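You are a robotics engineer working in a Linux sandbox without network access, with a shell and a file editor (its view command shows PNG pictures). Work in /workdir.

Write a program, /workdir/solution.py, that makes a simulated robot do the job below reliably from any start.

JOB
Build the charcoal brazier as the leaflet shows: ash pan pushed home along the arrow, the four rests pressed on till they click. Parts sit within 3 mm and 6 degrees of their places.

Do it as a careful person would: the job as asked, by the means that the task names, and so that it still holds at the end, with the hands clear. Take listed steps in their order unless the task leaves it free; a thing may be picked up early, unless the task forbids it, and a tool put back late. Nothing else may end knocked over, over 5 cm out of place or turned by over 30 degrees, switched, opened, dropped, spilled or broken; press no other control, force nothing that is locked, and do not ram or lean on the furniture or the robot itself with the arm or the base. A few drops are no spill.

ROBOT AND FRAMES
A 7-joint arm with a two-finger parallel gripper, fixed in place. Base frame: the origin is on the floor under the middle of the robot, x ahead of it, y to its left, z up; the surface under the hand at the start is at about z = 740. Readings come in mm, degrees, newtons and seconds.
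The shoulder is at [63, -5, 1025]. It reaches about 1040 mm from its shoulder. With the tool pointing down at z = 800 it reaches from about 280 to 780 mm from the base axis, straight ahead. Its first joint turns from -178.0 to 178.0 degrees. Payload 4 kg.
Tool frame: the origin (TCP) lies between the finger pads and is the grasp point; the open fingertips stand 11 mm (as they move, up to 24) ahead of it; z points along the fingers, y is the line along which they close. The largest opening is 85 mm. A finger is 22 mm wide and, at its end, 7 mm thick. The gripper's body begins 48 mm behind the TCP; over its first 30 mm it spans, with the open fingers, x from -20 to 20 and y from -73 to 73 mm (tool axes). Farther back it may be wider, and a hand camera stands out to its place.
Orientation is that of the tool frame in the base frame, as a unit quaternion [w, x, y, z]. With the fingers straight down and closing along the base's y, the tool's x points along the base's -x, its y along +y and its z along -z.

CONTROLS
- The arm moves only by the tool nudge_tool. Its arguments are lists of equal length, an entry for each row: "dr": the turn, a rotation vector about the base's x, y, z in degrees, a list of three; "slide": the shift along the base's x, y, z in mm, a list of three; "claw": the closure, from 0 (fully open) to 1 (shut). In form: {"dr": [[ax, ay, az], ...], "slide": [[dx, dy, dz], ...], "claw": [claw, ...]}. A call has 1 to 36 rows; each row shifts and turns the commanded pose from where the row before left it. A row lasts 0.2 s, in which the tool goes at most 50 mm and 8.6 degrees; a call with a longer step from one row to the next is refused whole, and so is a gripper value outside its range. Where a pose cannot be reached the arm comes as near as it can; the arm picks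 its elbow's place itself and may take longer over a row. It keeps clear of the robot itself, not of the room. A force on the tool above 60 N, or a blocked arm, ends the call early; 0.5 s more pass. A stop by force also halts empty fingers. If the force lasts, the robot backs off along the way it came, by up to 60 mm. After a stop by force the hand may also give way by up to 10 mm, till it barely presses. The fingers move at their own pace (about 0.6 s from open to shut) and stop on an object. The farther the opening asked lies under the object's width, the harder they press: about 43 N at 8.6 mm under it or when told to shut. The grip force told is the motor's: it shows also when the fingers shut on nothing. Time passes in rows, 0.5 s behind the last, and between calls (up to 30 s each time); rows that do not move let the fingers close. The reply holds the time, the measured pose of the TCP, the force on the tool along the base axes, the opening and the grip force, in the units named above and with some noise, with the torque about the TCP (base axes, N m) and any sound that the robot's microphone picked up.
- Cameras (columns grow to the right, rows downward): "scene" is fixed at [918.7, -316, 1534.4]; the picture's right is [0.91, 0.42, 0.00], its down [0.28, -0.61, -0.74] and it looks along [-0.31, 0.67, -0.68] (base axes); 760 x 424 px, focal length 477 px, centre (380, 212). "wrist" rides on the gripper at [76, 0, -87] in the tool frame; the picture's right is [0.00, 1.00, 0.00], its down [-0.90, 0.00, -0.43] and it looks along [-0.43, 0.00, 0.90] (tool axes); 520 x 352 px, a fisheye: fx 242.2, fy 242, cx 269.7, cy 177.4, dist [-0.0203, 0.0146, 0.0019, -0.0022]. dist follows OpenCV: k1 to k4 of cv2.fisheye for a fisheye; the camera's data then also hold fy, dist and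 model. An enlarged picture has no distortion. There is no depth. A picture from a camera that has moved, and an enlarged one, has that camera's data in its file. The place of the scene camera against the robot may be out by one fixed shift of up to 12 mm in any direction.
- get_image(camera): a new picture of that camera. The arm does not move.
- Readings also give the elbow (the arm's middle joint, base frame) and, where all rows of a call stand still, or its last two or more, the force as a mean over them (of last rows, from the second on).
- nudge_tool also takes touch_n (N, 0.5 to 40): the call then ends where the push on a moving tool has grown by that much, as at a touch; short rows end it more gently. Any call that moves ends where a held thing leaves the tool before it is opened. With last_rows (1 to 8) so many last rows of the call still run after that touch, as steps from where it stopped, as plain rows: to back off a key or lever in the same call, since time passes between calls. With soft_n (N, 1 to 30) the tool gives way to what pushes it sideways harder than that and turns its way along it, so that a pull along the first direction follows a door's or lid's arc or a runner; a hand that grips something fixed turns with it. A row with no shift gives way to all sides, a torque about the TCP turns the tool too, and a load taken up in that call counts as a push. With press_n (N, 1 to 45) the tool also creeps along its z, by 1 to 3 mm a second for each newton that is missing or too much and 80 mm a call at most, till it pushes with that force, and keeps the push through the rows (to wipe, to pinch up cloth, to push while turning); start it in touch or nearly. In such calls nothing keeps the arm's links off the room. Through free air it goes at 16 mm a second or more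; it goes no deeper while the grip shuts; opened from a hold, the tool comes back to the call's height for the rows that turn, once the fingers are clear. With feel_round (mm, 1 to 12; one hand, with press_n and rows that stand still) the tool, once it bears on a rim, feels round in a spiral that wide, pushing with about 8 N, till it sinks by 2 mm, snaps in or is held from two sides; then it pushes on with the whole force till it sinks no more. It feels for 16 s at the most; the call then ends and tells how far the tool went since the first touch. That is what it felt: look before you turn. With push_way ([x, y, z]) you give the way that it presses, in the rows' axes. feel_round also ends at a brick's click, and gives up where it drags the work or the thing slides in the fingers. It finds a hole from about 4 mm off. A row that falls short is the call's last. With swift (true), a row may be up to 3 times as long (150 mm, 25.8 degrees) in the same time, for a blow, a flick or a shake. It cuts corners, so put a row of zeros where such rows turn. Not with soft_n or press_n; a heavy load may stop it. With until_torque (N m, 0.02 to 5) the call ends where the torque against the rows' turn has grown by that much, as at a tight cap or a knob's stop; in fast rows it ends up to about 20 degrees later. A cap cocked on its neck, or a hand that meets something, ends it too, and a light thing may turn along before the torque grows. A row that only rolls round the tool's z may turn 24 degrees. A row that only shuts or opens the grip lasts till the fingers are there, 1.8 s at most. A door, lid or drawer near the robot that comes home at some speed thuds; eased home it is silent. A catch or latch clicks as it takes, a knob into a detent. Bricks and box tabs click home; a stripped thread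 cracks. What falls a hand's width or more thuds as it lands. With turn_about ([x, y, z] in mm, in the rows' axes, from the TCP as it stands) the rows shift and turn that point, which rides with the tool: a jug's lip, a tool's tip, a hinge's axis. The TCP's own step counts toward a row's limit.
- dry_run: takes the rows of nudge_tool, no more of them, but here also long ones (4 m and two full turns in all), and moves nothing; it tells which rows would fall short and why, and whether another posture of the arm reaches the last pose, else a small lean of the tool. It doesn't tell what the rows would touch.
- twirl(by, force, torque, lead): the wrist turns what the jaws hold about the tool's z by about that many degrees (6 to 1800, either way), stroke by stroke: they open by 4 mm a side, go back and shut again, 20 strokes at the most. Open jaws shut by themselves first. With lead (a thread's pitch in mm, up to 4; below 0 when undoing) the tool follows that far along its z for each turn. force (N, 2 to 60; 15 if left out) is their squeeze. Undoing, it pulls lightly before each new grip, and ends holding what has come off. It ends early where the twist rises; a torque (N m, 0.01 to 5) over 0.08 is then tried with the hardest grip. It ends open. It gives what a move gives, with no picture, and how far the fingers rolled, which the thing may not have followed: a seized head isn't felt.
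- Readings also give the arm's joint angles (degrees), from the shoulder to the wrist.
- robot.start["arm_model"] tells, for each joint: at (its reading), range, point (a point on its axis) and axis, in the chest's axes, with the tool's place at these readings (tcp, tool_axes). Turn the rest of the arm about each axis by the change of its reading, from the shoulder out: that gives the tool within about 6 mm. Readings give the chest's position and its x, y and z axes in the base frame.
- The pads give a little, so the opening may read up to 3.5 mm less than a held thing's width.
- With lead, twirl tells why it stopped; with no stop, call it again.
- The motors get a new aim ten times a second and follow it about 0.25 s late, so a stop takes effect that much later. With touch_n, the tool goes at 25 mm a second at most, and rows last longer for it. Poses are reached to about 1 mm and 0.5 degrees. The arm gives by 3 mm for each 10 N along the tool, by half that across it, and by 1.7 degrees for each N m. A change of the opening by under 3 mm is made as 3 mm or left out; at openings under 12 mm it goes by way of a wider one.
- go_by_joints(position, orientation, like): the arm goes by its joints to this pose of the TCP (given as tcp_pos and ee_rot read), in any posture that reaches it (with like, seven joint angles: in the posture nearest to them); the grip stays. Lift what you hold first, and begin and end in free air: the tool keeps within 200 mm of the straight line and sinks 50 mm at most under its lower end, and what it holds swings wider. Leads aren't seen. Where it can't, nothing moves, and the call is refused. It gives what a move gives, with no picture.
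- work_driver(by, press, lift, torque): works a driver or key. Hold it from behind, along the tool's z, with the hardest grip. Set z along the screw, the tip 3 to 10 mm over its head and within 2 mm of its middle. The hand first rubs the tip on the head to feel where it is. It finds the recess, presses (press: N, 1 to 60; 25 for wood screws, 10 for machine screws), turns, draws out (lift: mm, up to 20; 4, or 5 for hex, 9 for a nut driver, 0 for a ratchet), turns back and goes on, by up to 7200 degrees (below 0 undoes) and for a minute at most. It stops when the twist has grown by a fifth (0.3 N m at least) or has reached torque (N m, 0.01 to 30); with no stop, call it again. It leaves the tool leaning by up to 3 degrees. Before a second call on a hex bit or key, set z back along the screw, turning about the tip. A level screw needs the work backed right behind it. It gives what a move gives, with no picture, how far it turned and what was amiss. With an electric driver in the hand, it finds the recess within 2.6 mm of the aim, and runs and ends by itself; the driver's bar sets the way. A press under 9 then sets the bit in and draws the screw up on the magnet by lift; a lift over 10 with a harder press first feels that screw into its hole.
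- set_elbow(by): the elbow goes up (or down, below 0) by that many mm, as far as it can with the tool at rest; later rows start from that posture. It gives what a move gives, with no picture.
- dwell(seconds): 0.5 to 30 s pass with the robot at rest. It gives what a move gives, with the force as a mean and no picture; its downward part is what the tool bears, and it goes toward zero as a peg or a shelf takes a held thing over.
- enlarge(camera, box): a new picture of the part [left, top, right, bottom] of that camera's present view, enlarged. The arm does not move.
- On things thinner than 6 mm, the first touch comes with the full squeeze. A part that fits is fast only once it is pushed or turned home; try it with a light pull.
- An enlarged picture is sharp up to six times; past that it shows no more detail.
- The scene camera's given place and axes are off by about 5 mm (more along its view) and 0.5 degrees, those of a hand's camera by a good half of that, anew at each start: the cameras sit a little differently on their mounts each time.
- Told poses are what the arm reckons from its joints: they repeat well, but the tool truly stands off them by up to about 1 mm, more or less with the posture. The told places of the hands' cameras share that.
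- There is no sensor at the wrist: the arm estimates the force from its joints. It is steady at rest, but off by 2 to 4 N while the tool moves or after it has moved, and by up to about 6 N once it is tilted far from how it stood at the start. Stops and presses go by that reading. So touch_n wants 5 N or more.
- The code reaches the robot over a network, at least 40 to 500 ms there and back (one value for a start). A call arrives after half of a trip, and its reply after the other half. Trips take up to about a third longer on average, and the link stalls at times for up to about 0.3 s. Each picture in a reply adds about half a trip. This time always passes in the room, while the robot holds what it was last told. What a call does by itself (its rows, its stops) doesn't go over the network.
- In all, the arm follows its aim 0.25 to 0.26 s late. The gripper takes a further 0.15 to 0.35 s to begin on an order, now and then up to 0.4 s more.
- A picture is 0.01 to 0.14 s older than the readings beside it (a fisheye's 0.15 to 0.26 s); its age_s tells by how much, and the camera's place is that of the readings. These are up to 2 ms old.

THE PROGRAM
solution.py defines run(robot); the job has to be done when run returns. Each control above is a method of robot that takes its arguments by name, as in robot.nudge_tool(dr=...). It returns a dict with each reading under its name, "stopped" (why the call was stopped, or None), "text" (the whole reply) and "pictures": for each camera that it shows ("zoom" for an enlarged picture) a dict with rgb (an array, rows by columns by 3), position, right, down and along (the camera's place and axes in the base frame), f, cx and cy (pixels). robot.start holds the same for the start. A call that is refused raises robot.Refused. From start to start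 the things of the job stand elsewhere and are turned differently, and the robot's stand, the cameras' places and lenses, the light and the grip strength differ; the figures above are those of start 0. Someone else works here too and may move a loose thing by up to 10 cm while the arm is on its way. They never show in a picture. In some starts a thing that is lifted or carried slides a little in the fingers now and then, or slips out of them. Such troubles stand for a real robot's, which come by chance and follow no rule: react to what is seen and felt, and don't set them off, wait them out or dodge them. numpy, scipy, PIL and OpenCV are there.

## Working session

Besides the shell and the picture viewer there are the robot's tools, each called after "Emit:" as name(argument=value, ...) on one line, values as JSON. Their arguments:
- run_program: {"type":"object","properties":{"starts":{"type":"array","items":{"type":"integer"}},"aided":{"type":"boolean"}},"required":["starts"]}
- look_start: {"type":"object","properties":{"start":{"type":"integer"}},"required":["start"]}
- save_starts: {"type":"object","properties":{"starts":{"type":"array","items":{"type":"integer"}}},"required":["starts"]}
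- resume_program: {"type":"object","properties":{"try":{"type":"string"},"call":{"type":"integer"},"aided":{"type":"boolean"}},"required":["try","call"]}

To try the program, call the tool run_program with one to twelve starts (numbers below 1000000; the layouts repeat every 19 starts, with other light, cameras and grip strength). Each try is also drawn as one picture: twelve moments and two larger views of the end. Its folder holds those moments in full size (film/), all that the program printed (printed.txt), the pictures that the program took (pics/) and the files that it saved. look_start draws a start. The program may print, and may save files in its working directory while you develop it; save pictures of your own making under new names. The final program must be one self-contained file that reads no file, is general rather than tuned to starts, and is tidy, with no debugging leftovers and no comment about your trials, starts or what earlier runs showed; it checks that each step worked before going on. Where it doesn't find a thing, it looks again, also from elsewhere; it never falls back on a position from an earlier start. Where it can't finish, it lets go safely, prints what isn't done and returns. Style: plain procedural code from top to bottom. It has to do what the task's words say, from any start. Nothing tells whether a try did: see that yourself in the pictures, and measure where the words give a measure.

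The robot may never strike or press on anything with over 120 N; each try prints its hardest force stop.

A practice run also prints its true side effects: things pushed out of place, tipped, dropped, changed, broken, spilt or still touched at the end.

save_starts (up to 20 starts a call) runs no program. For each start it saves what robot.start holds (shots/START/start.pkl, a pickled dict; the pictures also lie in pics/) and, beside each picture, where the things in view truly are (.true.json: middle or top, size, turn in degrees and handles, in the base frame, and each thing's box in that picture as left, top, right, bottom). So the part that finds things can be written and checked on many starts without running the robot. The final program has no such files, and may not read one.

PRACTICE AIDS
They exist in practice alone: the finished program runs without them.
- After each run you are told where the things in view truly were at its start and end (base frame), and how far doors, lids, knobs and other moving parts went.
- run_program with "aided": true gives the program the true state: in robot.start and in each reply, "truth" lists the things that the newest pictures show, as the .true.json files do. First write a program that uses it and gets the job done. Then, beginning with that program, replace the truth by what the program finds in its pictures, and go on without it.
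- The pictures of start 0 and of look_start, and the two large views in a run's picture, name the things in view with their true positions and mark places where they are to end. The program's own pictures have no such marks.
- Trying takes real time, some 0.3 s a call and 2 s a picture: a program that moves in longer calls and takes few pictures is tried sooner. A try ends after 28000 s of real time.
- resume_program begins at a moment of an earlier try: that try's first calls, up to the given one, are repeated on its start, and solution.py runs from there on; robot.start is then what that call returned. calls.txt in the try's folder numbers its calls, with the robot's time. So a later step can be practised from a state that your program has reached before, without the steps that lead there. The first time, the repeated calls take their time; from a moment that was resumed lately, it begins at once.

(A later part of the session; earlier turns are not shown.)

```bash
cd /workdir; cat dev/p6_*.py; tail -3 dev/p7_*.py; cat dev/wrap.py dev/resume.py dev/exp8.py; cat dev/lx.sh dev/sum.sh dev/ed.py
```

```text
# ---------------------------------------------------------------- choosing grips and places

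def way_to(kind, site, frame):
    """The poses through which a part comes to a site on the frame, from the last back to the first."""
    way = [frame @ P for P in PAN_WAY[::-1]] if kind == "pan" else [frame @ site]
    return way + [raised(way[-1], h) for h in (30, max(52, TABLE + 150 - way[-1][2, 3]))]


def alike(kind, site):
    """The turns of a site that give the same result."""
    return [site @ flat(0, 0, 0, a) for a in range(0, 360, PERIOD[kind] or 30)]


def skid(start, goal, grip):
    """How far the frame's far corner has to skid sideways when it is slid by a post.

    The frame follows its post like a trailer, and the fingers can twist it only a little.
    """
    D = inv(start) @ goal
    turn = np.radians(yaw_of(D))
    way = complex(*D[:2, 3]) * np.exp(-0.5j * turn) / np.sinc(turn / (2 * np.pi))
    return abs((way / complex(*unit(grip.pose[:2, 3]))).imag - 94 * turn) + 10 * abs(turn)


def arc(start, goal, t):
    """The pose a share t along the even, level arc between two poses."""
    turn = np.radians(yaw_of(inv(start) @ goal)) + 1e-6
    way = complex(*(goal - start)[:2, 3]) * np.expm1(1j * turn * t) / np.expm1(1j * turn)
    return shifted(start @ flat(0, 0, 0, np.degrees(turn * t)), (way.real, way.imag, 0))


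def best_plan(thing, start, ways, lifting=True):
    """The best grip to take a thing at start and bring it along one of the ways, with the loose things in its way."""
    grips = [grip for grip in GRIPS[thing.kind]
             if grip.lifts == lifting and (thing is not S.frame or skid(start, ways[0][0], grip) < 32)]
    holds = np.array([grip.pose for grip in grips]).reshape(-1, 1, 4, 4)
    takes = np.array([raised(start @ flat(0, 0, h), up) for h, up in ((0, 0), (25, 0), (50, 0), (50, 40))]) @ holds
    brings = np.array(ways) @ holds[:, None]
    swing = abs(wrap(bearing(brings[:, :, 0, :3, 1]) - bearing(takes[:, :1, :3, 1])))
    costs = (strain(takes) + [grip.cost for grip in grips])[:, None] + strain(brings) + swing / 400
    near = others(*whole(thing)[1])
    beside = [t for t in near if ways[0][0][2, 3] < TABLE + 1 or not (t in (S.frame, S.rack) or t.state == "built")]
    if thing.kind == "pan" and in_the_way(SHAPES["pan"], [raised(start, h) for h in (15, 30)], built(), 0):
        return None     # it is caught under the front

    @lru_cache(None)
    def met_taking(g):
        return (in_the_way(hand_shape(grips[g].opening), takes[g], near, 3.5)
                or in_the_way(finger_shape(grips[g].width), takes[g, :1], near, 2))

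    best = SimpleNamespace(cost=np.inf)
    for g, w in zip(*np.unravel_index(np.argsort(costs, axis=None), costs.shape)):
        if costs[g, w] >= best.cost:
            break
        if not all(map(is_light, met_taking(g))) or costs[g, w] + 6 * len(met_taking(g)) >= best.cost:
            continue
        hand = hand_shape(grips[g].opening)
        met = met_taking(g) + in_the_way(hand, brings[g, w], near, 3.5)
        met += in_the_way(SHAPES[thing.kind], ways[w], beside, 7 if lifting else 11)
        blockers = list(dict.fromkeys(met))
        cost = costs[g, w] + 6 * len(blockers)
        lowest = min(put(T, hand.skin)[:, 2].min() for T in (takes[g, 0], brings[g, w, 0]))
        if all(map(is_light, blockers)) and cost < best.cost and lowest > TABLE + 2:
            sweep = [(hand, [*takes[g], *brings[g, w]]), (SHAPES[thing.kind], ways[w])]
            best = SimpleNamespace(act=carry if lifting else slide, cost=cost, grip=grips[g], way=ways[w],
                                   blockers=blockers, sweep=sweep)
    return best if best.cost < np.inf else None


def is_light(thing):
    return thing.state in ("loose", "astray") and thing.kind not in ("frame", *FACES) and not thing.stuck


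def on_table(kind, T, overhang=5):
    corners = put(T, SHAPES[kind].skin)
    return (corners[corners[:, 2] < TABLE + 1, :2] @ S.table[:, :2].T + S.table[:, 2]).max() < overhang


def places_near(thing, turns):
    """Other poses on the table for a thing, the nearest first, each with the length of the move."""
    m, low = SHAPES[thing.kind], laid_flat(thing.kind, thing.pose)
    shifts = [np.zeros(3)] + [d * heading(a) for d in range(25, 400, 25) for a in range(0, 360, 15)]
    moves = [(np.linalg.norm(d) + abs(turn) * m.high[0] / 70, d, turn) for d in shifts for turn in turns]
    for length, d, turn in sorted(moves, key=lambda option: option[0])[1:]:
        T = shifted(low @ flat(0, 0, 0, turn), d)
        if on_table(thing.kind, T):
            yield length, T


def plan_shift(thing, goal):
    """How to bring a thing to another place on the table: lifted if it can be, else slid or dragged."""
    plan = best_plan(thing, thing.pose, [[raised(goal, h) for h in (0, 30, 90)]])
    if plan or thing.state == "astray":
        return plan or plan_drag(thing, goal)
    distance, angle = apart(thing.pose, goal)
    way = [arc(goal, thing.pose, t) for t in np.linspace(0, 1, int(distance / 30 + angle / 15) + 2)[:-1]]
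    return best_plan(thing, thing.pose, [way], lifting=False)


def plan_drag(thing, goal):
    """How to drag a fallen part to a goal, with the shut fingers pressed on it."""
    m, near, start = SHAPES[thing.kind], others(thing), thing.pose
    change = put(goal, m.middle) - put(start, m.middle)
    way = change * (1, 1, 0)
    steps = np.linspace(0, 1, int(np.linalg.norm(way) / 10) + 2)[1:, None] * way
    lows = [shifted(goal, d - way) for d in steps]
    props = in_the_way(m, [shifted(goal, (0, 0, h) - way) for h in (0, 10)], near, 5)
    met = in_the_way(m, [shifted(raised(start, 4), d) for d in steps], near, -0.5)
    met += in_the_way(m, lows, [t for t in near if t not in props], 5)
    if not all(map(is_light, met)):
        return None
    for aside in [np.zeros(3)] + [28 * heading(a) for a in range(0, 360, 60)]:
        below = put(start, m.middle) * (1, 1, 0) + aside + (0, 0, TABLE - 1)
        height = 1000 * cover(put(inv(start), [below]), put(inv(start), below + (0, 0, 1000)), m.solids)[0]
        tools = [tool_at(below + (0, 0, height), yaw, lean) @ pose((0, 0, -24)) for yaw in ANY_WAY for lean in (0, 20)]
        paths = [[raised(T, 50), T, *[shifted(T, d) for d in steps[::-3]], shifted(raised(T, 6), change)] for T in tools]
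        for path in sorted(paths, key=strain) if height else []:
            blockers = list(dict.fromkeys(met + in_the_way(hand_shape(0), path, [t for t in near if t not in props], 4)
                                          + in_the_way(hand_shape(0), path, props, 1)))
            if strain(path) < np.inf and all(map(is_light, blockers)):
                return SimpleNamespace(act=drag, tool=path[1], shift=way, goal=goal, blockers=blockers,
                                       sweep=[(hand_shape(0), path), (m, lows)])
    return None


def plan_scoop(panel, start, goals):
    """How to get a finger under an edge of a lying panel, and raise that edge till the panel lies between the pads."""
    m, near, best = SHAPES[panel.kind], others(panel), None
    opening, props = 32, in_the_way(m, [start], near, 2)
    hand, spots = hand_shape(opening), (0, 16, -16, 32, -32, 55, -55)
    for edge, x, slope, depth, yaw in product(range(4), spots, (25, 30, 35, 40, 45), (18, 13, 9), (0, 180)):
        wide, deep = (68, 45)[::1 - 2 * (edge % 2)]
        seat = flat(0, -deep, 0) @ inv(QUARTERS[edge]) @ ON_ITS_FACE    # the panel in the axes of its far edge
        hinge, rim = start @ inv(seat), (x, -2 * deep, 0)
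        tipped = [hinge @ pose(turn=(-a, 0, 0)) for a in np.linspace(0, slope, 9)]
        under = hinge @ pose(turn=(90 - slope, 0, 0)) @ tool_at((0, opening / 2, fingertip(opening) - depth), yaw)
        path = [shifted(under, put(T, rim) - hinge[:3, 3]) for T in tipped]
        entry = shifted(path[0], -3 * hinge[:3, 1])
        path = [raised(entry @ flat(0, 0, -35), 40), entry @ flat(0, 0, -35), entry, *path]
        on_edge = abs(x) < wide - 12 and (abs(x) > 50 or (panel.kind, edge) != ("front", 2))
        if not on_edge or strain(path) == np.inf or put(entry, hand.skin)[:, 2].min() < TABLE:
            continue
        hold = inv(seat) @ pose(rim, (90, 0, 0)) @ tool_at((0, 1, fingertip(2) - depth), yaw)
        ways = [[raised(T, h) for h in (0, 30, 90)] for T in goals if (T @ hold)[2, 2] < -0.9]
        way = min(ways, key=lambda way: strain(np.array(way) @ hold), default=None)
        poses = [raised(T @ seat, 5) for T in tipped[1:]]
        blockers = list(dict.fromkeys(in_the_way(hand, path, near, 1.5) + in_the_way(m, poses, near, -0.5)))
        if way is None or not all(map(is_light, blockers)):
            continue
        cost = strain(np.array(way) @ hold) + strain(path) + slope / 3 + abs(x) / 30 + 2 * (edge % 2) - depth / 2
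        cost += sum(20 if t in props else 6 for t in blockers) + 2 * bool(in_the_way(hand, path, near, 4))
        if cost < (best.cost if best else np.inf):
            grip = SimpleNamespace(pose=hold, width=2, opening=opening, cost=0)
            best = SimpleNamespace(act=scoop, cost=cost, grip=grip, way=way, path=path, blockers=blockers,
                                   sweep=[(hand, path), (m, poses)])
    return best


def stands(panel):
    """The poses in which a panel can stand in its slot of the rack: on any edge, and facing either way."""
    return [S.rack.pose @ panel.site @ R @ pose((0, 0, half), (0, turn, 0)) @ flat(0, 0, -45)
            for R in QUARTERS[::2] for turn, half in ((0, 45), (90, 68), (180, 45), (270, 68))]


def plan_rerack(panel, takeable):
    """How to stand a fallen panel in the rack, such that it can be taken from there.

    A panel that lies on top of something may have to be dragged first, till an edge juts out.
    """
    goals = [T for T in stands(panel) if takeable(T)]
    ways = [[raised(T, h) for h in (0, 30, 90)] for T in goals]
    plan = ways and (best_plan(panel, panel.pose, ways) or plan_scoop(panel, panel.pose, goals))
    if plan:
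        return plan
    plans = []
    for d, a in product((25, 45), range(0, 360, 30)):
        T = shifted(panel.pose, d * heading(a))
        beyond = put(T, SHAPES[panel.kind].middle) + 15 * heading(a)
        borne = any(hidden(np.array([beyond - (0, 0, 12)]), beyond, SHAPES[t.kind], t.pose)[0] for t in others(panel))
        if borne and (step := plan_drag(panel, T)) and (then := plan_scoop(panel, T, goals)):
            plans.append((then.cost + 6 * len(step.blockers) + d / 20, step))
    if not plans:
        raise Trouble(f"the {panel.kind} lies where the fingers can't get hold of it")
    return min(plans, key=lambda option: option[0])[1]


def plan_righting(rest, T):
    """How to stand up a rest that lies toppled at a pose."""
    if abs(T[2, 3] - TABLE) > 0.1:
        return None
    stands = [flat(*T[:3, 3], yaw) @ inv(ON_ITS_SIDE) for yaw in ANY_WAY]
    return best_plan(rest, T, [[raised(stand, h) for h in (0, 30, 90)] for stand in stands])


def plan_elsewhere(thing, suits):
    """How to bring a thing to the nearest free place that suits."""
    best = None
    for length, T in places_near(thing, (0, 45, -45, 90, -90) if PERIOD[thing.kind] else (0,)):
        if best and length > best.cost:
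            break
        if not in_the_way(SHAPES[thing.kind], [T], others(thing), 25) and suits(T):
            plan = plan_shift(thing, T)
            if plan and (not best or length + 200 * len(plan.blockers) < best.cost):
                best, plan.cost = plan, length + 200 * len(plan.blockers)
    if not best:
        thing.stuck = True
        raise Trouble(f"there is no better place for the {thing.kind}")
    return best


def workable(frame):
    """Whether every part can be put on the frame at this pose, clear of the rack and the leaflet."""
    fixed = [t for t in others() if t.state in ("fixed", "racked")]
    if in_the_way(SHAPES["pan"], [frame @ P for P in PAN_WAY], fixed, 8):
        return False
    if not any(push_fits(push, frame, fixed) for push in PUSHES):
        return False
    for kind, site in STEPS:
        way = way_to(kind, site, frame)
        grips = [grip for grip in GRIPS[kind] if grip.lifts and (grip.pose[1, 2] > 0.1 if kind == "pan" else grip.lean <= 24)]
        tools = np.array(way) @ np.array([grip.pose for grip in grips])[:, None]
        if all(in_the_way(hand_shape(grips[g].opening), tools[g], fixed, 6) for g in np.flatnonzero(strain(tools) < np.inf)):
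            return False
    return True


def push_fits(push, frame, things):
    tools = [frame @ flat(0, y, z) @ push for y, z in ((-90, 80), (-90, 18), (-27, 18))]
    return strain(tools) < np.inf and not in_the_way(hand_shape(0), tools, things, 3.5)


def plan_frame():
    """How to slide the frame to the nearest pose at which it can be built on, with room for error."""
    best, m = None, SHAPES["frame"]
    fixed = [t for t in others() if t.state in ("fixed", "racked")]
    light = [t for t in others() if is_light(t) and t.kind != "pan"]
    for length, T in places_near(S.frame, range(-180, 180, 15)):
        if best and length > best.cost:
            break
        outward = 12 * heading(bearing(T[:3, 3] - SHOULDER))
        if in_the_way(m, [T], fixed, 25) or not all(workable(shifted(T, outward) @ flat(0, 0, 0, a)) for a in (-6, 6)):
            continue
        plan = plan_shift(S.frame, T)
        if plan:
            pan_way = [T @ P for P in PAN_WAY]
            plan.blockers += [t for t in in_the_way(m, [T], light, 35) if t.kind in RESTS and t not in plan.blockers]
            later = in_the_way(SHAPES["pan"], pan_way, light, 10)
            plan.cost = length + sum(90 + 2 * SHAPES[t.kind].high[0] for t in plan.blockers + later)
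            plan.sweep.append((SHAPES["pan"], pan_way))
            best = plan if not best or plan.cost < best.cost else best
    if not best:
        raise Trouble("there is no place where the frame can be built on")
    return best


        recover()
    except (Trouble, robot.Refused) as trouble:
        print("The hand could not be taken clear:", trouble)


# ================================================================ DEV WRAPPER
import pickle, time, traceback
np.set_printoptions(precision=1, suppress=True, linewidth=200)
LOG = open("log.txt", "w")
SHOTS = []
TRUTH = {"t": []}
def P(*a):
    print("%5.0f" % S.reply.get("time_s", -1), *a, file=LOG, flush=True)
def true_pose(t):
    """nearest truth entry -> error of bbox centre in base axes, yaw error, tilt"""
    return None
def terr(kind, T):
    b = put(T, SHAPES[kind].skin); c = put(T, (0, 0, 0)) ; mid = put(T, (SHAPES[kind].low + SHAPES[kind].high) / 2)
    ts = [a for a in TRUTH["t"] if a["name"].split()[-1] == kind.split()[-1]]
    if not ts: return "-"
    a = min(ts, key=lambda a: np.linalg.norm(np.subtract(a["centre"], mid)))
    return "err %s yaw %.1f truetilt %s esttilt %.1f" % (mid - a["centre"], wrap(yaw_of(T) - a["yaw"], PERIOD[kind] or 1e-3), a.get("tilt"), tilt_of(T))
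class Spy:
    def __init__(s, r): s.r = r; s.Refused = r.Refused; s.start = r.start; s.n = 0
    def __getattr__(s, name):
        def call(**k):
            s.n += 1
            r = getattr(s.r, name)(**k)
            if name == "enlarge":
                TRUTH["t"] = r.get("truth") or []
                z = dict(r["pictures"]["zoom"], tool=S.tool, gap=S.gap, mount=S.mount, truth=TRUTH["t"], grip=getattr(S, "grip", None), held=S.held and S.held.kind,
                         things=[(t.kind, t.state, t.pose, t.site) for t in S.things], call=s.n)
                z["rgb"] = cv2.imencode(".png", z["rgb"])[1]
                SHOTS.append(z)
            elif name == "go_by_joints":
                P("    #%d" % s.n, "go_by_joints", S.reply["joint angles"], "->", r["joint angles"], r["stopped"])
            elif name == "nudge_tool":
                if "out of reach" in r["text"]: P("    #%d" % s.n, "REACH", r["joint angles"], r["text"].split("out of reach")[1][:130].replace("\n", " "))
                if r["stopped"] or r.get("heard") or "touch_n" in k or "press_n" in k or VERBOSE:
                    P("    #%d" % s.n, "rows", len(k["dr"]), "tcp", np.array(r["tcp_pos"]), "F", np.array(r["contact_force"]), "gap", r["finger_gap"], "touch", k.get("touch_n"), (r["stopped"] or "")[:60], r.get("heard") or "")
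            return r
        return call
VERBOSE = False
def _trace(name, after=None, before=None):
    f = globals()[name]
    def g(*a, **k):
        if before: P(name, before(*a, **k))
        try:
            r = f(*a, **k)
        except Trouble as e:
            if not getattr(e, "seen", 0): P("!!", name, "#%d" % S.robot.n, e); e.seen = 1
            raise
        if after: P("  " + name, after(r, *a, **k))
        return r
    globals()[name] = g
_fit = fit
def fit(m, T, views, spread, axes=None, blinds=(), trim=None):
    r = _fit(m, T, views, spread, axes, blinds, trim); S.shares = (getattr(S, "shares", []) + [round(r[1], 2)])[-25:]; S.lastfit = r[0]; return r
def sh(): 
    s, S.shares = getattr(S, "shares", []), []
    return "pic%d share %s" % (len(SHOTS) - 1, s[-3:] if len(s) < 25 else max(s))
def six(D): return np.r_[D[:3, 3], turn_of(D)]
_trace("take_stock", lambda r: "\n" + "\n".join("        %s %s %s" % (t.kind, polar(t.pose)[:2], terr(t.kind, t.pose)) for t in S.things) + " mount %s" % six(inv(mount_of(S.lens, S.home)) @ S.mount))
_trace("install", before=lambda k, s: "======== %s #%d" % (k, S.robot.n))
_trace("confirm", lambda r, t, *v: "%s %s %s %s" % (t.kind, r, sh(), terr(t.kind, t.pose)))
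_trace("spot", lambda r, t, v, a: "%s %s %s %s" % (t.kind, r, sh(), terr(t.kind, t.pose)))
_trace("grasp", lambda r, t, g: "%s %s gap %.1f lean %d j1-az %.0f j2 %.0f j7 %.0f F %.0f" % (t.kind, r, S.gap, g.lean, S.reply["joint angles"][0] - bearing(wrist_of(S.tool)), S.reply["joint angles"][1], S.reply["joint angles"][6], S.reply["gripper_force"]))
_trace("shift", before=lambda t, p: "#%d %s %s %s blockers %s" % (S.robot.n, t.kind, p.act.__name__, "%.0fmm %.0fdeg" % apart(t.pose, p.way[0]) if hasattr(p, "way") else getattr(p, "shift", ""), [b.kind for b in p.blockers]))
_trace("find_fallen", lambda r, t: "%s %s %s" % (t.kind, t.state, terr(t.kind, t.pose)), lambda t: "#%d pic%d" % (S.robot.n, len(SHOTS)))
_trace("settle", lambda r, t, T: "%s %s %s at %s %s" % (t.kind, t.state, sh(), put(t.pose, SHAPES[t.kind].middle), terr(t.kind, t.pose)))
_gauge = gauge
def true_grip():
    """true pose of the held thing's middle in the tool's axes against the pose as taken"""
    k = S.held.kind; m = SHAPES[k]; mid = (m.low + m.high) / 2; T = S.tool @ S.first
    ts = [a for a in TRUTH["t"] if a["name"].split()[-1] == k.split()[-1]]
    if not ts: return ""
    a = min(ts, key=lambda a: np.linalg.norm(np.subtract(a["centre"], put(T, mid))))
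    return "TRUEoff %s" % ((a["centre"] - put(T, mid)) @ S.tool[:3, :3])
def gauge(view=None):
    try: _gauge(view)
    finally: S.held and P("  gauge", sh(), "moved", six(S.grip @ inv(S.first)), terr(S.held.kind, S.tool @ S.grip), true_grip())
_grasp = grasp
def grasp(t, g):
    S.first = inv(g.pose); return _grasp(t, g)
_close_on = close_on
def close_on(t, g):
    S.first = inv(g.pose)
    try: _close_on(t, g)
    finally: t.kind in FACES and t.state == "astray" and P("  close_on gap", S.gap, "tool tilt %.0f" % (180 - tilt_of(S.tool)), "at", g.pose[:3, 3])
_trace("find_pin", lambda r, site: "%s off %s" % (sh(), (r @ S.grip - S.frame.pose @ site)[:2, 3]))
_trace("feel", lambda r, *a, **k: "short %.1f" % r)
_trace("sits", lambda r, part, site: "%s %s off %s | %s" % (r, sh(), six(inv(S.frame.pose @ site) @ S.lastfit), terr(part.kind, S.lastfit)))
for _n in ("seek", "recover", "push_home", "line_up", "set_down", "put_in_rack"): _trace(_n, before=lambda *a: "#%d" % S.robot.n)
for _n in ("move", "calibrate", "plan_elsewhere", "plan_frame", "plan_rerack"): _trace(_n)
_run = run
def run(robot):
    S.reply = robot.start
    try:
        _run(Spy(robot))
    except Exception:
        traceback.print_exc(); traceback.print_exc(file=LOG)
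    finally:
        P("END"); pickle.dump(SHOTS, open("shots.pkl", "wb"))

# ---- resume helper: state from a logged picture
import glob
def restore(robot, run, i):
    z = pickle.load(open(glob.glob('/workdir/runs/%s/shots.pkl' % run)[0], 'rb'))[i]
    S.robot, S.last_grip, S.clicked = robot, None, False
    S.things, S.frame, S.rack, S.held = [], None, None, None
    note(robot.dwell(seconds=0.5)); S.claw = 1 - S.gap / 85
    S.lens = robot.get_image(camera="wrist")["pictures"]["wrist"]
    S.mount = z['mount']
    for k, st, T, site in z['things']:
        t = add_thing(k, T, st); t.site = site
        if k == 'frame': S.frame = t
        if k == 'rack': S.rack = t
    S.table = ConvexHull(np.vstack([footprint(t.kind, t.pose) for t in S.things] + [[(100, -400), (100, 750), (850, 750), (850, -400)]])).equations
def run(robot):
    S.reply = robot.start
    try:
        experiment(Spy(robot))
    except Exception:
        traceback.print_exc(); traceback.print_exc(file=LOG)
    finally:
        P("END"); pickle.dump(SHOTS, open("shots.pkl", "wb"))

def experiment(robot):
    """resume after a drop of runs/029 (or a real slip), and go on with that step"""
    import os
    here = np.array(robot.start["tcp_pos"]) if "tcp_pos" in robot.start else None
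    if here is None: here = np.array(robot.dwell(seconds=0.5)["tcp_pos"])
    best = None
    for d in glob.glob('/workdir/runs/029_*'):
        if not os.path.exists(d + '/drops.pkl'): continue
        Z = pickle.load(open(d + '/shots.pkl', 'rb'))
        for kind, T, first in pickle.load(open(d + '/drops.pkl', 'rb')):
            e = np.linalg.norm(Z[first]['tool'][:3, 3] - here)
            if best is None or e < best[0]: best = e, os.path.basename(d), kind, T, first
    e, run, kind, T, first = best
    if e > 1:
        for run in ('023_start51', '022_start45', '022_start46'):
            Z = pickle.load(open('/workdir/runs/%s/shots.pkl' % run, 'rb'))
            call = {'023_start51': 226, '022_start45': 57, '022_start46': 88}[run]
            i = max(k for k, z in enumerate(Z) if z['call'] < call)
            if run == WHICH[round(robot.start['time_s'])]: break
        restore(robot, run, i); z = Z[i]; kind = z['held']
        t = min((u for u in S.things if u.kind == kind and u.state != 'built'), key=lambda u: np.linalg.norm((u.pose - z['tool'] @ z['grip'])[:2, 3]))
        t.lost = S.tool @ z['grip']; print(run, kind, t.lost[:3, 3])
        return go(kind)
    print(run, kind, first, e)
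    restore(robot, run, first)
    t = add_thing(kind, T, "racked" if kind in FACES else "loose"); t.lost = T
    if kind in FACES:
        t.site = next(s for s in SLOTS if not any(u is not t and u.state == 'racked' and np.allclose(u.site, s) for u in S.things)); t.pose = S.rack.pose @ t.site
    else: t.pose = flat(*T[:2, 3], TABLE, yaw_of(T))
    go(kind)
WHICH = {k: r for r, t in (('023_start51', 316), ('022_start45', 107), ('022_start46', 161)) for k in range(t - 6, t + 6)}
def go(kind):
    site = next(s for k, s in STEPS if k == kind and not any(np.linalg.norm(b.site[:3, 3] - s[:3, 3]) < 5 for b in built()))
    try: persist(kind, site)
    except Trouble as e: print("FAILED", e); return
    print("DONE")
#!/bin/sh
# short log of a resumed experiment
for r in "$@"; do d=$(basename $(ls -d /workdir/runs/$r*)); echo "== $d"; /workdir/dev/lg.sh $d | grep -v '^ File\|^ [~^a-z]\|confirm .* True\|spot .* True\| rows .*touch [0-9.]* $\|feel short -\?[0-2]\.\|line_up\|Traceback\|recover #\|find_fallen [a-z]' | cut -c1-150 | head -${N:-26}; done
#!/bin/sh
# sum.sh PREFIX : the unusual lines of each log
for d in /workdir/runs/$1*; do echo "== $(basename $d) $(tail -1 $d/log.txt) $(grep -c 'grasp .* True' $d/log.txt) grasps, $(grep -o ' F [0-9]*$' $d/log.txt | head -1) $(tail -1 $d/printed.txt | cut -c1-150)"
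/workdir/dev/lg.sh $(basename $d) | grep "!!\|REACH\|go_by\|sits False\|spot .* False\|confirm .* False\|toppled\|Error\|shift\|thud\|STOP.*force on\|seek" | cut -c1-${2:-130} | head -${3:-14}; done
def sub(p,a,b):
    import glob
    p=glob.glob('/workdir/dev/p%s_*.py'%p)[0]; s=open(p).read(); assert s.count(a)>=1,(p,a); open(p,'w').write(s.replace(a,b))
def fn(p,name,text):
    """replace top-level function"""
    import glob,re
    p=glob.glob('/workdir/dev/p%s_*.py'%p)[0]; s=open(p).read()
    m=re.search(r'^def %s\(.*?(?=^\S|\Z)'%name,s[:],re.S|re.M); a=s.index('def %s('%name) if s.startswith('def %s('%name) else s.index('\ndef %s('%name)+1
    m=re.compile(r'\n\n\n(?=\S)|\n*\Z').search(s,a); b=m.start()
    open(p,'w').write(s[:a]+text.strip('\n')+s[b:] if text else s[:a]+s[m.end():])
```

```bash
cd /workdir; grep -h "left the tool\|leaves the tool" runs/04*/log.txt runs/03*/log.txt | cut -c1-220 | sed 's/.*touch//' | sort | uniq -c | sort -rn | head; cat dev/mock.py | head -80; cat dev/lg.sh
```

```text
      1  None stopped in row 3: the held thing left the tool; the commande 
      1   318 !! move #3 a move was stopped: stopped in row 3: the held thing left the tool; the commanded pose is now the measured one
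exec(open('/workdir/dev/lib.py').read())
from lay import L
import traceback
class Refused(Exception): pass
VERB=len(sys.argv)>2
def j7_of(T): return wrap(bearing(T[:, 1]) + 90 - bearing(T[:3, 3] - WRIST * T[:3, 2] - SHOULDER))
class Mock:
    Refused=Refused
    def __init__(s,n):
        s.start=pickle.load(open(f'shots/{n}/start.pkl','rb')); note0(s.start); s.T=S.tool; s.gap=85; s.t=0; s.j7=s.start['joint angles'][6]; s.width=0; s.warn={}; s.calls=0
    def w(s,k):
        k=(S.step,k); s.warn[k]=s.warn.get(k,0)+1
    def nudge_tool(s,dr,slide,claw,touch_n=None,**k):
        assert 1<=len(dr)<=36,len(dr); s.calls+=1
        if claw[0]<1: s.gap=85*(1-claw[0])
        else: s.gap=s.width
        for a,d in zip(dr,slide):
            assert np.linalg.norm(a)<8.6 and np.linalg.norm(d)<50
            T=pose(turn=a)@s.T; T[:3,3]=s.T[:3,3]+d; s.T=T; s.t+=.2
            s.j7+=wrap(j7_of(T)-s.j7)
            if abs(s.j7)>174: s.w('j7')
            x=T[:3,3]-WRIST*T[:3,2]-SHOULDER
            if stretch(T)==np.inf and not REACH<np.linalg.norm(x)<REACH+6: s.w('reach %s'%(np.round([np.linalg.norm(x),*polar(T)[1:3]],-1)))
            H=hand_shape(round(s.gap))
            for t in in_the_way(H,[T],others(),0):
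                if not (S.step=='rest' and S.target.kind=='rest' and t.kind in('bowl','wall','front','frame') and T[2,3]<740+112+27) and not (s.width and t is S.target) and not (S.step=='pan' and t.kind=='pan') and not (S.held is S.frame and t.state=='built'): s.w('hand-'+t.kind)
            if put(T,H.skin)[:,2].min()<TABLE: s.w('hand-table')
            if S.held:
                for t in in_the_way(SHAPES[S.held.kind],[T@S.grip],others(),0):
                    if not ((touch_n or np.hypot(*d[:2])<3) and (t.state in('built','fixed') or t is S.frame)): s.w('held-'+t.kind)
        s.t+=.8
        q=Rotation.from_matrix(s.T[:3,:3]).as_quat()
        return {'tcp_pos':s.T[:3,3].copy(),'ee_rot':[q[3],*q[:3]],'finger_gap':s.gap,'joint angles':[bearing(wrist_of(s.T))]+[0]*5+[s.j7],'stopped':None,'heard':'snap','contact_force':[0,0,0]}
    def go_by_joints(s,**k): return s.nudge_tool([[0,0,0]],[[0,0,0]],[S.claw])
def note0(r): S.clicked=False; S.held=None; note(r)
def picture(points): S.pics+=1; return None
def confirm(t,*v): return True
def spot(t,v,a): return True
def gauge(view=None): S.pics+=1
def fit(m,T,*a,**k): return T,1
def sits(part,site):
    look_from_above(put(S.frame.pose, 0.5 * site[:3, 3]), 150, 330); return True
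def take_stock():
    side=np.sign(S.reply["joint angles"][6]) or 1
    tr={}
    for a in L[N]: tr.setdefault(a['name'].split()[-1],[]).append(flat(*a['centre'][:2],740,a['yaw']))
    import os
    tr['leaflet']=[T for k,T in pickle.load(open(f'dev/stock_{N}.pkl','rb')) if k=='leaflet'] if os.path.exists(f'dev/stock_{N}.pkl') else [flat(900,480,740,-45)]
    survey(90*side,0)
    S.frame=add_thing('frame',tr['frame'][0],'loose'); side=np.sign(S.reply["joint angles"][6]) or 1
    for twist, height in ((115, 300), (0, 350), (-115, 300)): look_from_above(S.frame.pose[:3, 3], 140, height, twist * side)
    for k in ["bowl","griddle","pan","grate","rest","leaflet"]:
        for T in tr[k]: add_thing(k,T,'fixed' if k=='leaflet' else 'loose')
    p=np.mean([t[:3,3] for t in tr['front']+tr['wall']],0); R=flat(*p,yaw_of(tr['front'][0])); S.rack=add_thing('rack',R,'fixed')
    for slot in SLOTS: add_thing('front' if np.linalg.norm((R@slot)[:2,3]-tr['front'][0][:2,3])<15 else 'wall',R@slot,'racked').site=slot
    S.table = ConvexHull(np.vstack([footprint(t.kind, t.pose) for t in S.things])).equations
    assert len(S.things)==15,len(S.things)
    if 'MOVE' in globals(): MOVE()
_grasp,_install,_shift,_jaws=grasp,install,shift,jaws
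def grasp(t,g):
    S.target=t; S.pending=g.width; S.log.append('%s%s'%(t.kind[:4],'/%d'%g.lean if g.lean else ''))
    return _grasp(t,g)
def jaws(g):
    S.robot.width=S.pending if g==0 else 0
    if g==0: S.pending=0
    _jaws(g)
def install(k,s): S.step=k; return _install(k,s)
def shift(t,p):
    if not p.blockers: S.log.append('[%s %s %.0f %.0f°]'%(p.act.__name__,t.kind,*(apart(t.pose,p.way[0]) if hasattr(p,'way') else (np.linalg.norm(getattr(p,'shift',0)),0))))
    return _shift(t,p)
if __name__=='__main__':
  for N in eval(sys.argv[1]):
    S.pics=0; S.step='-'; S.log=[]; S.target=None; S.pending=0; t0=time.time(); R=Mock(N)
    try: run(R)
    except Exception: traceback.print_exc()
    print('L',N,'robot %.0fs calls %d pics %d cpu %.0fs'%(R.t,R.calls,S.pics,time.time()-t0),' '.join(S.log),R.warn or '',flush=True)
#!/bin/sh
# compact log: lg.sh RUN [from] [to]
sed -n "${2:-1},${3:-9999}p" /workdir/runs/$1/log.txt | grep -v "^        " | sed 's/truetilt/tt/; s/esttilt/et/; s/share //; s/  */ /g; s/\[ /[/g; s/ \]/]/g; s/stopped in row/STOP/; s/: the force on the tool changed.*as/ touch/' | cut -c1-170
```

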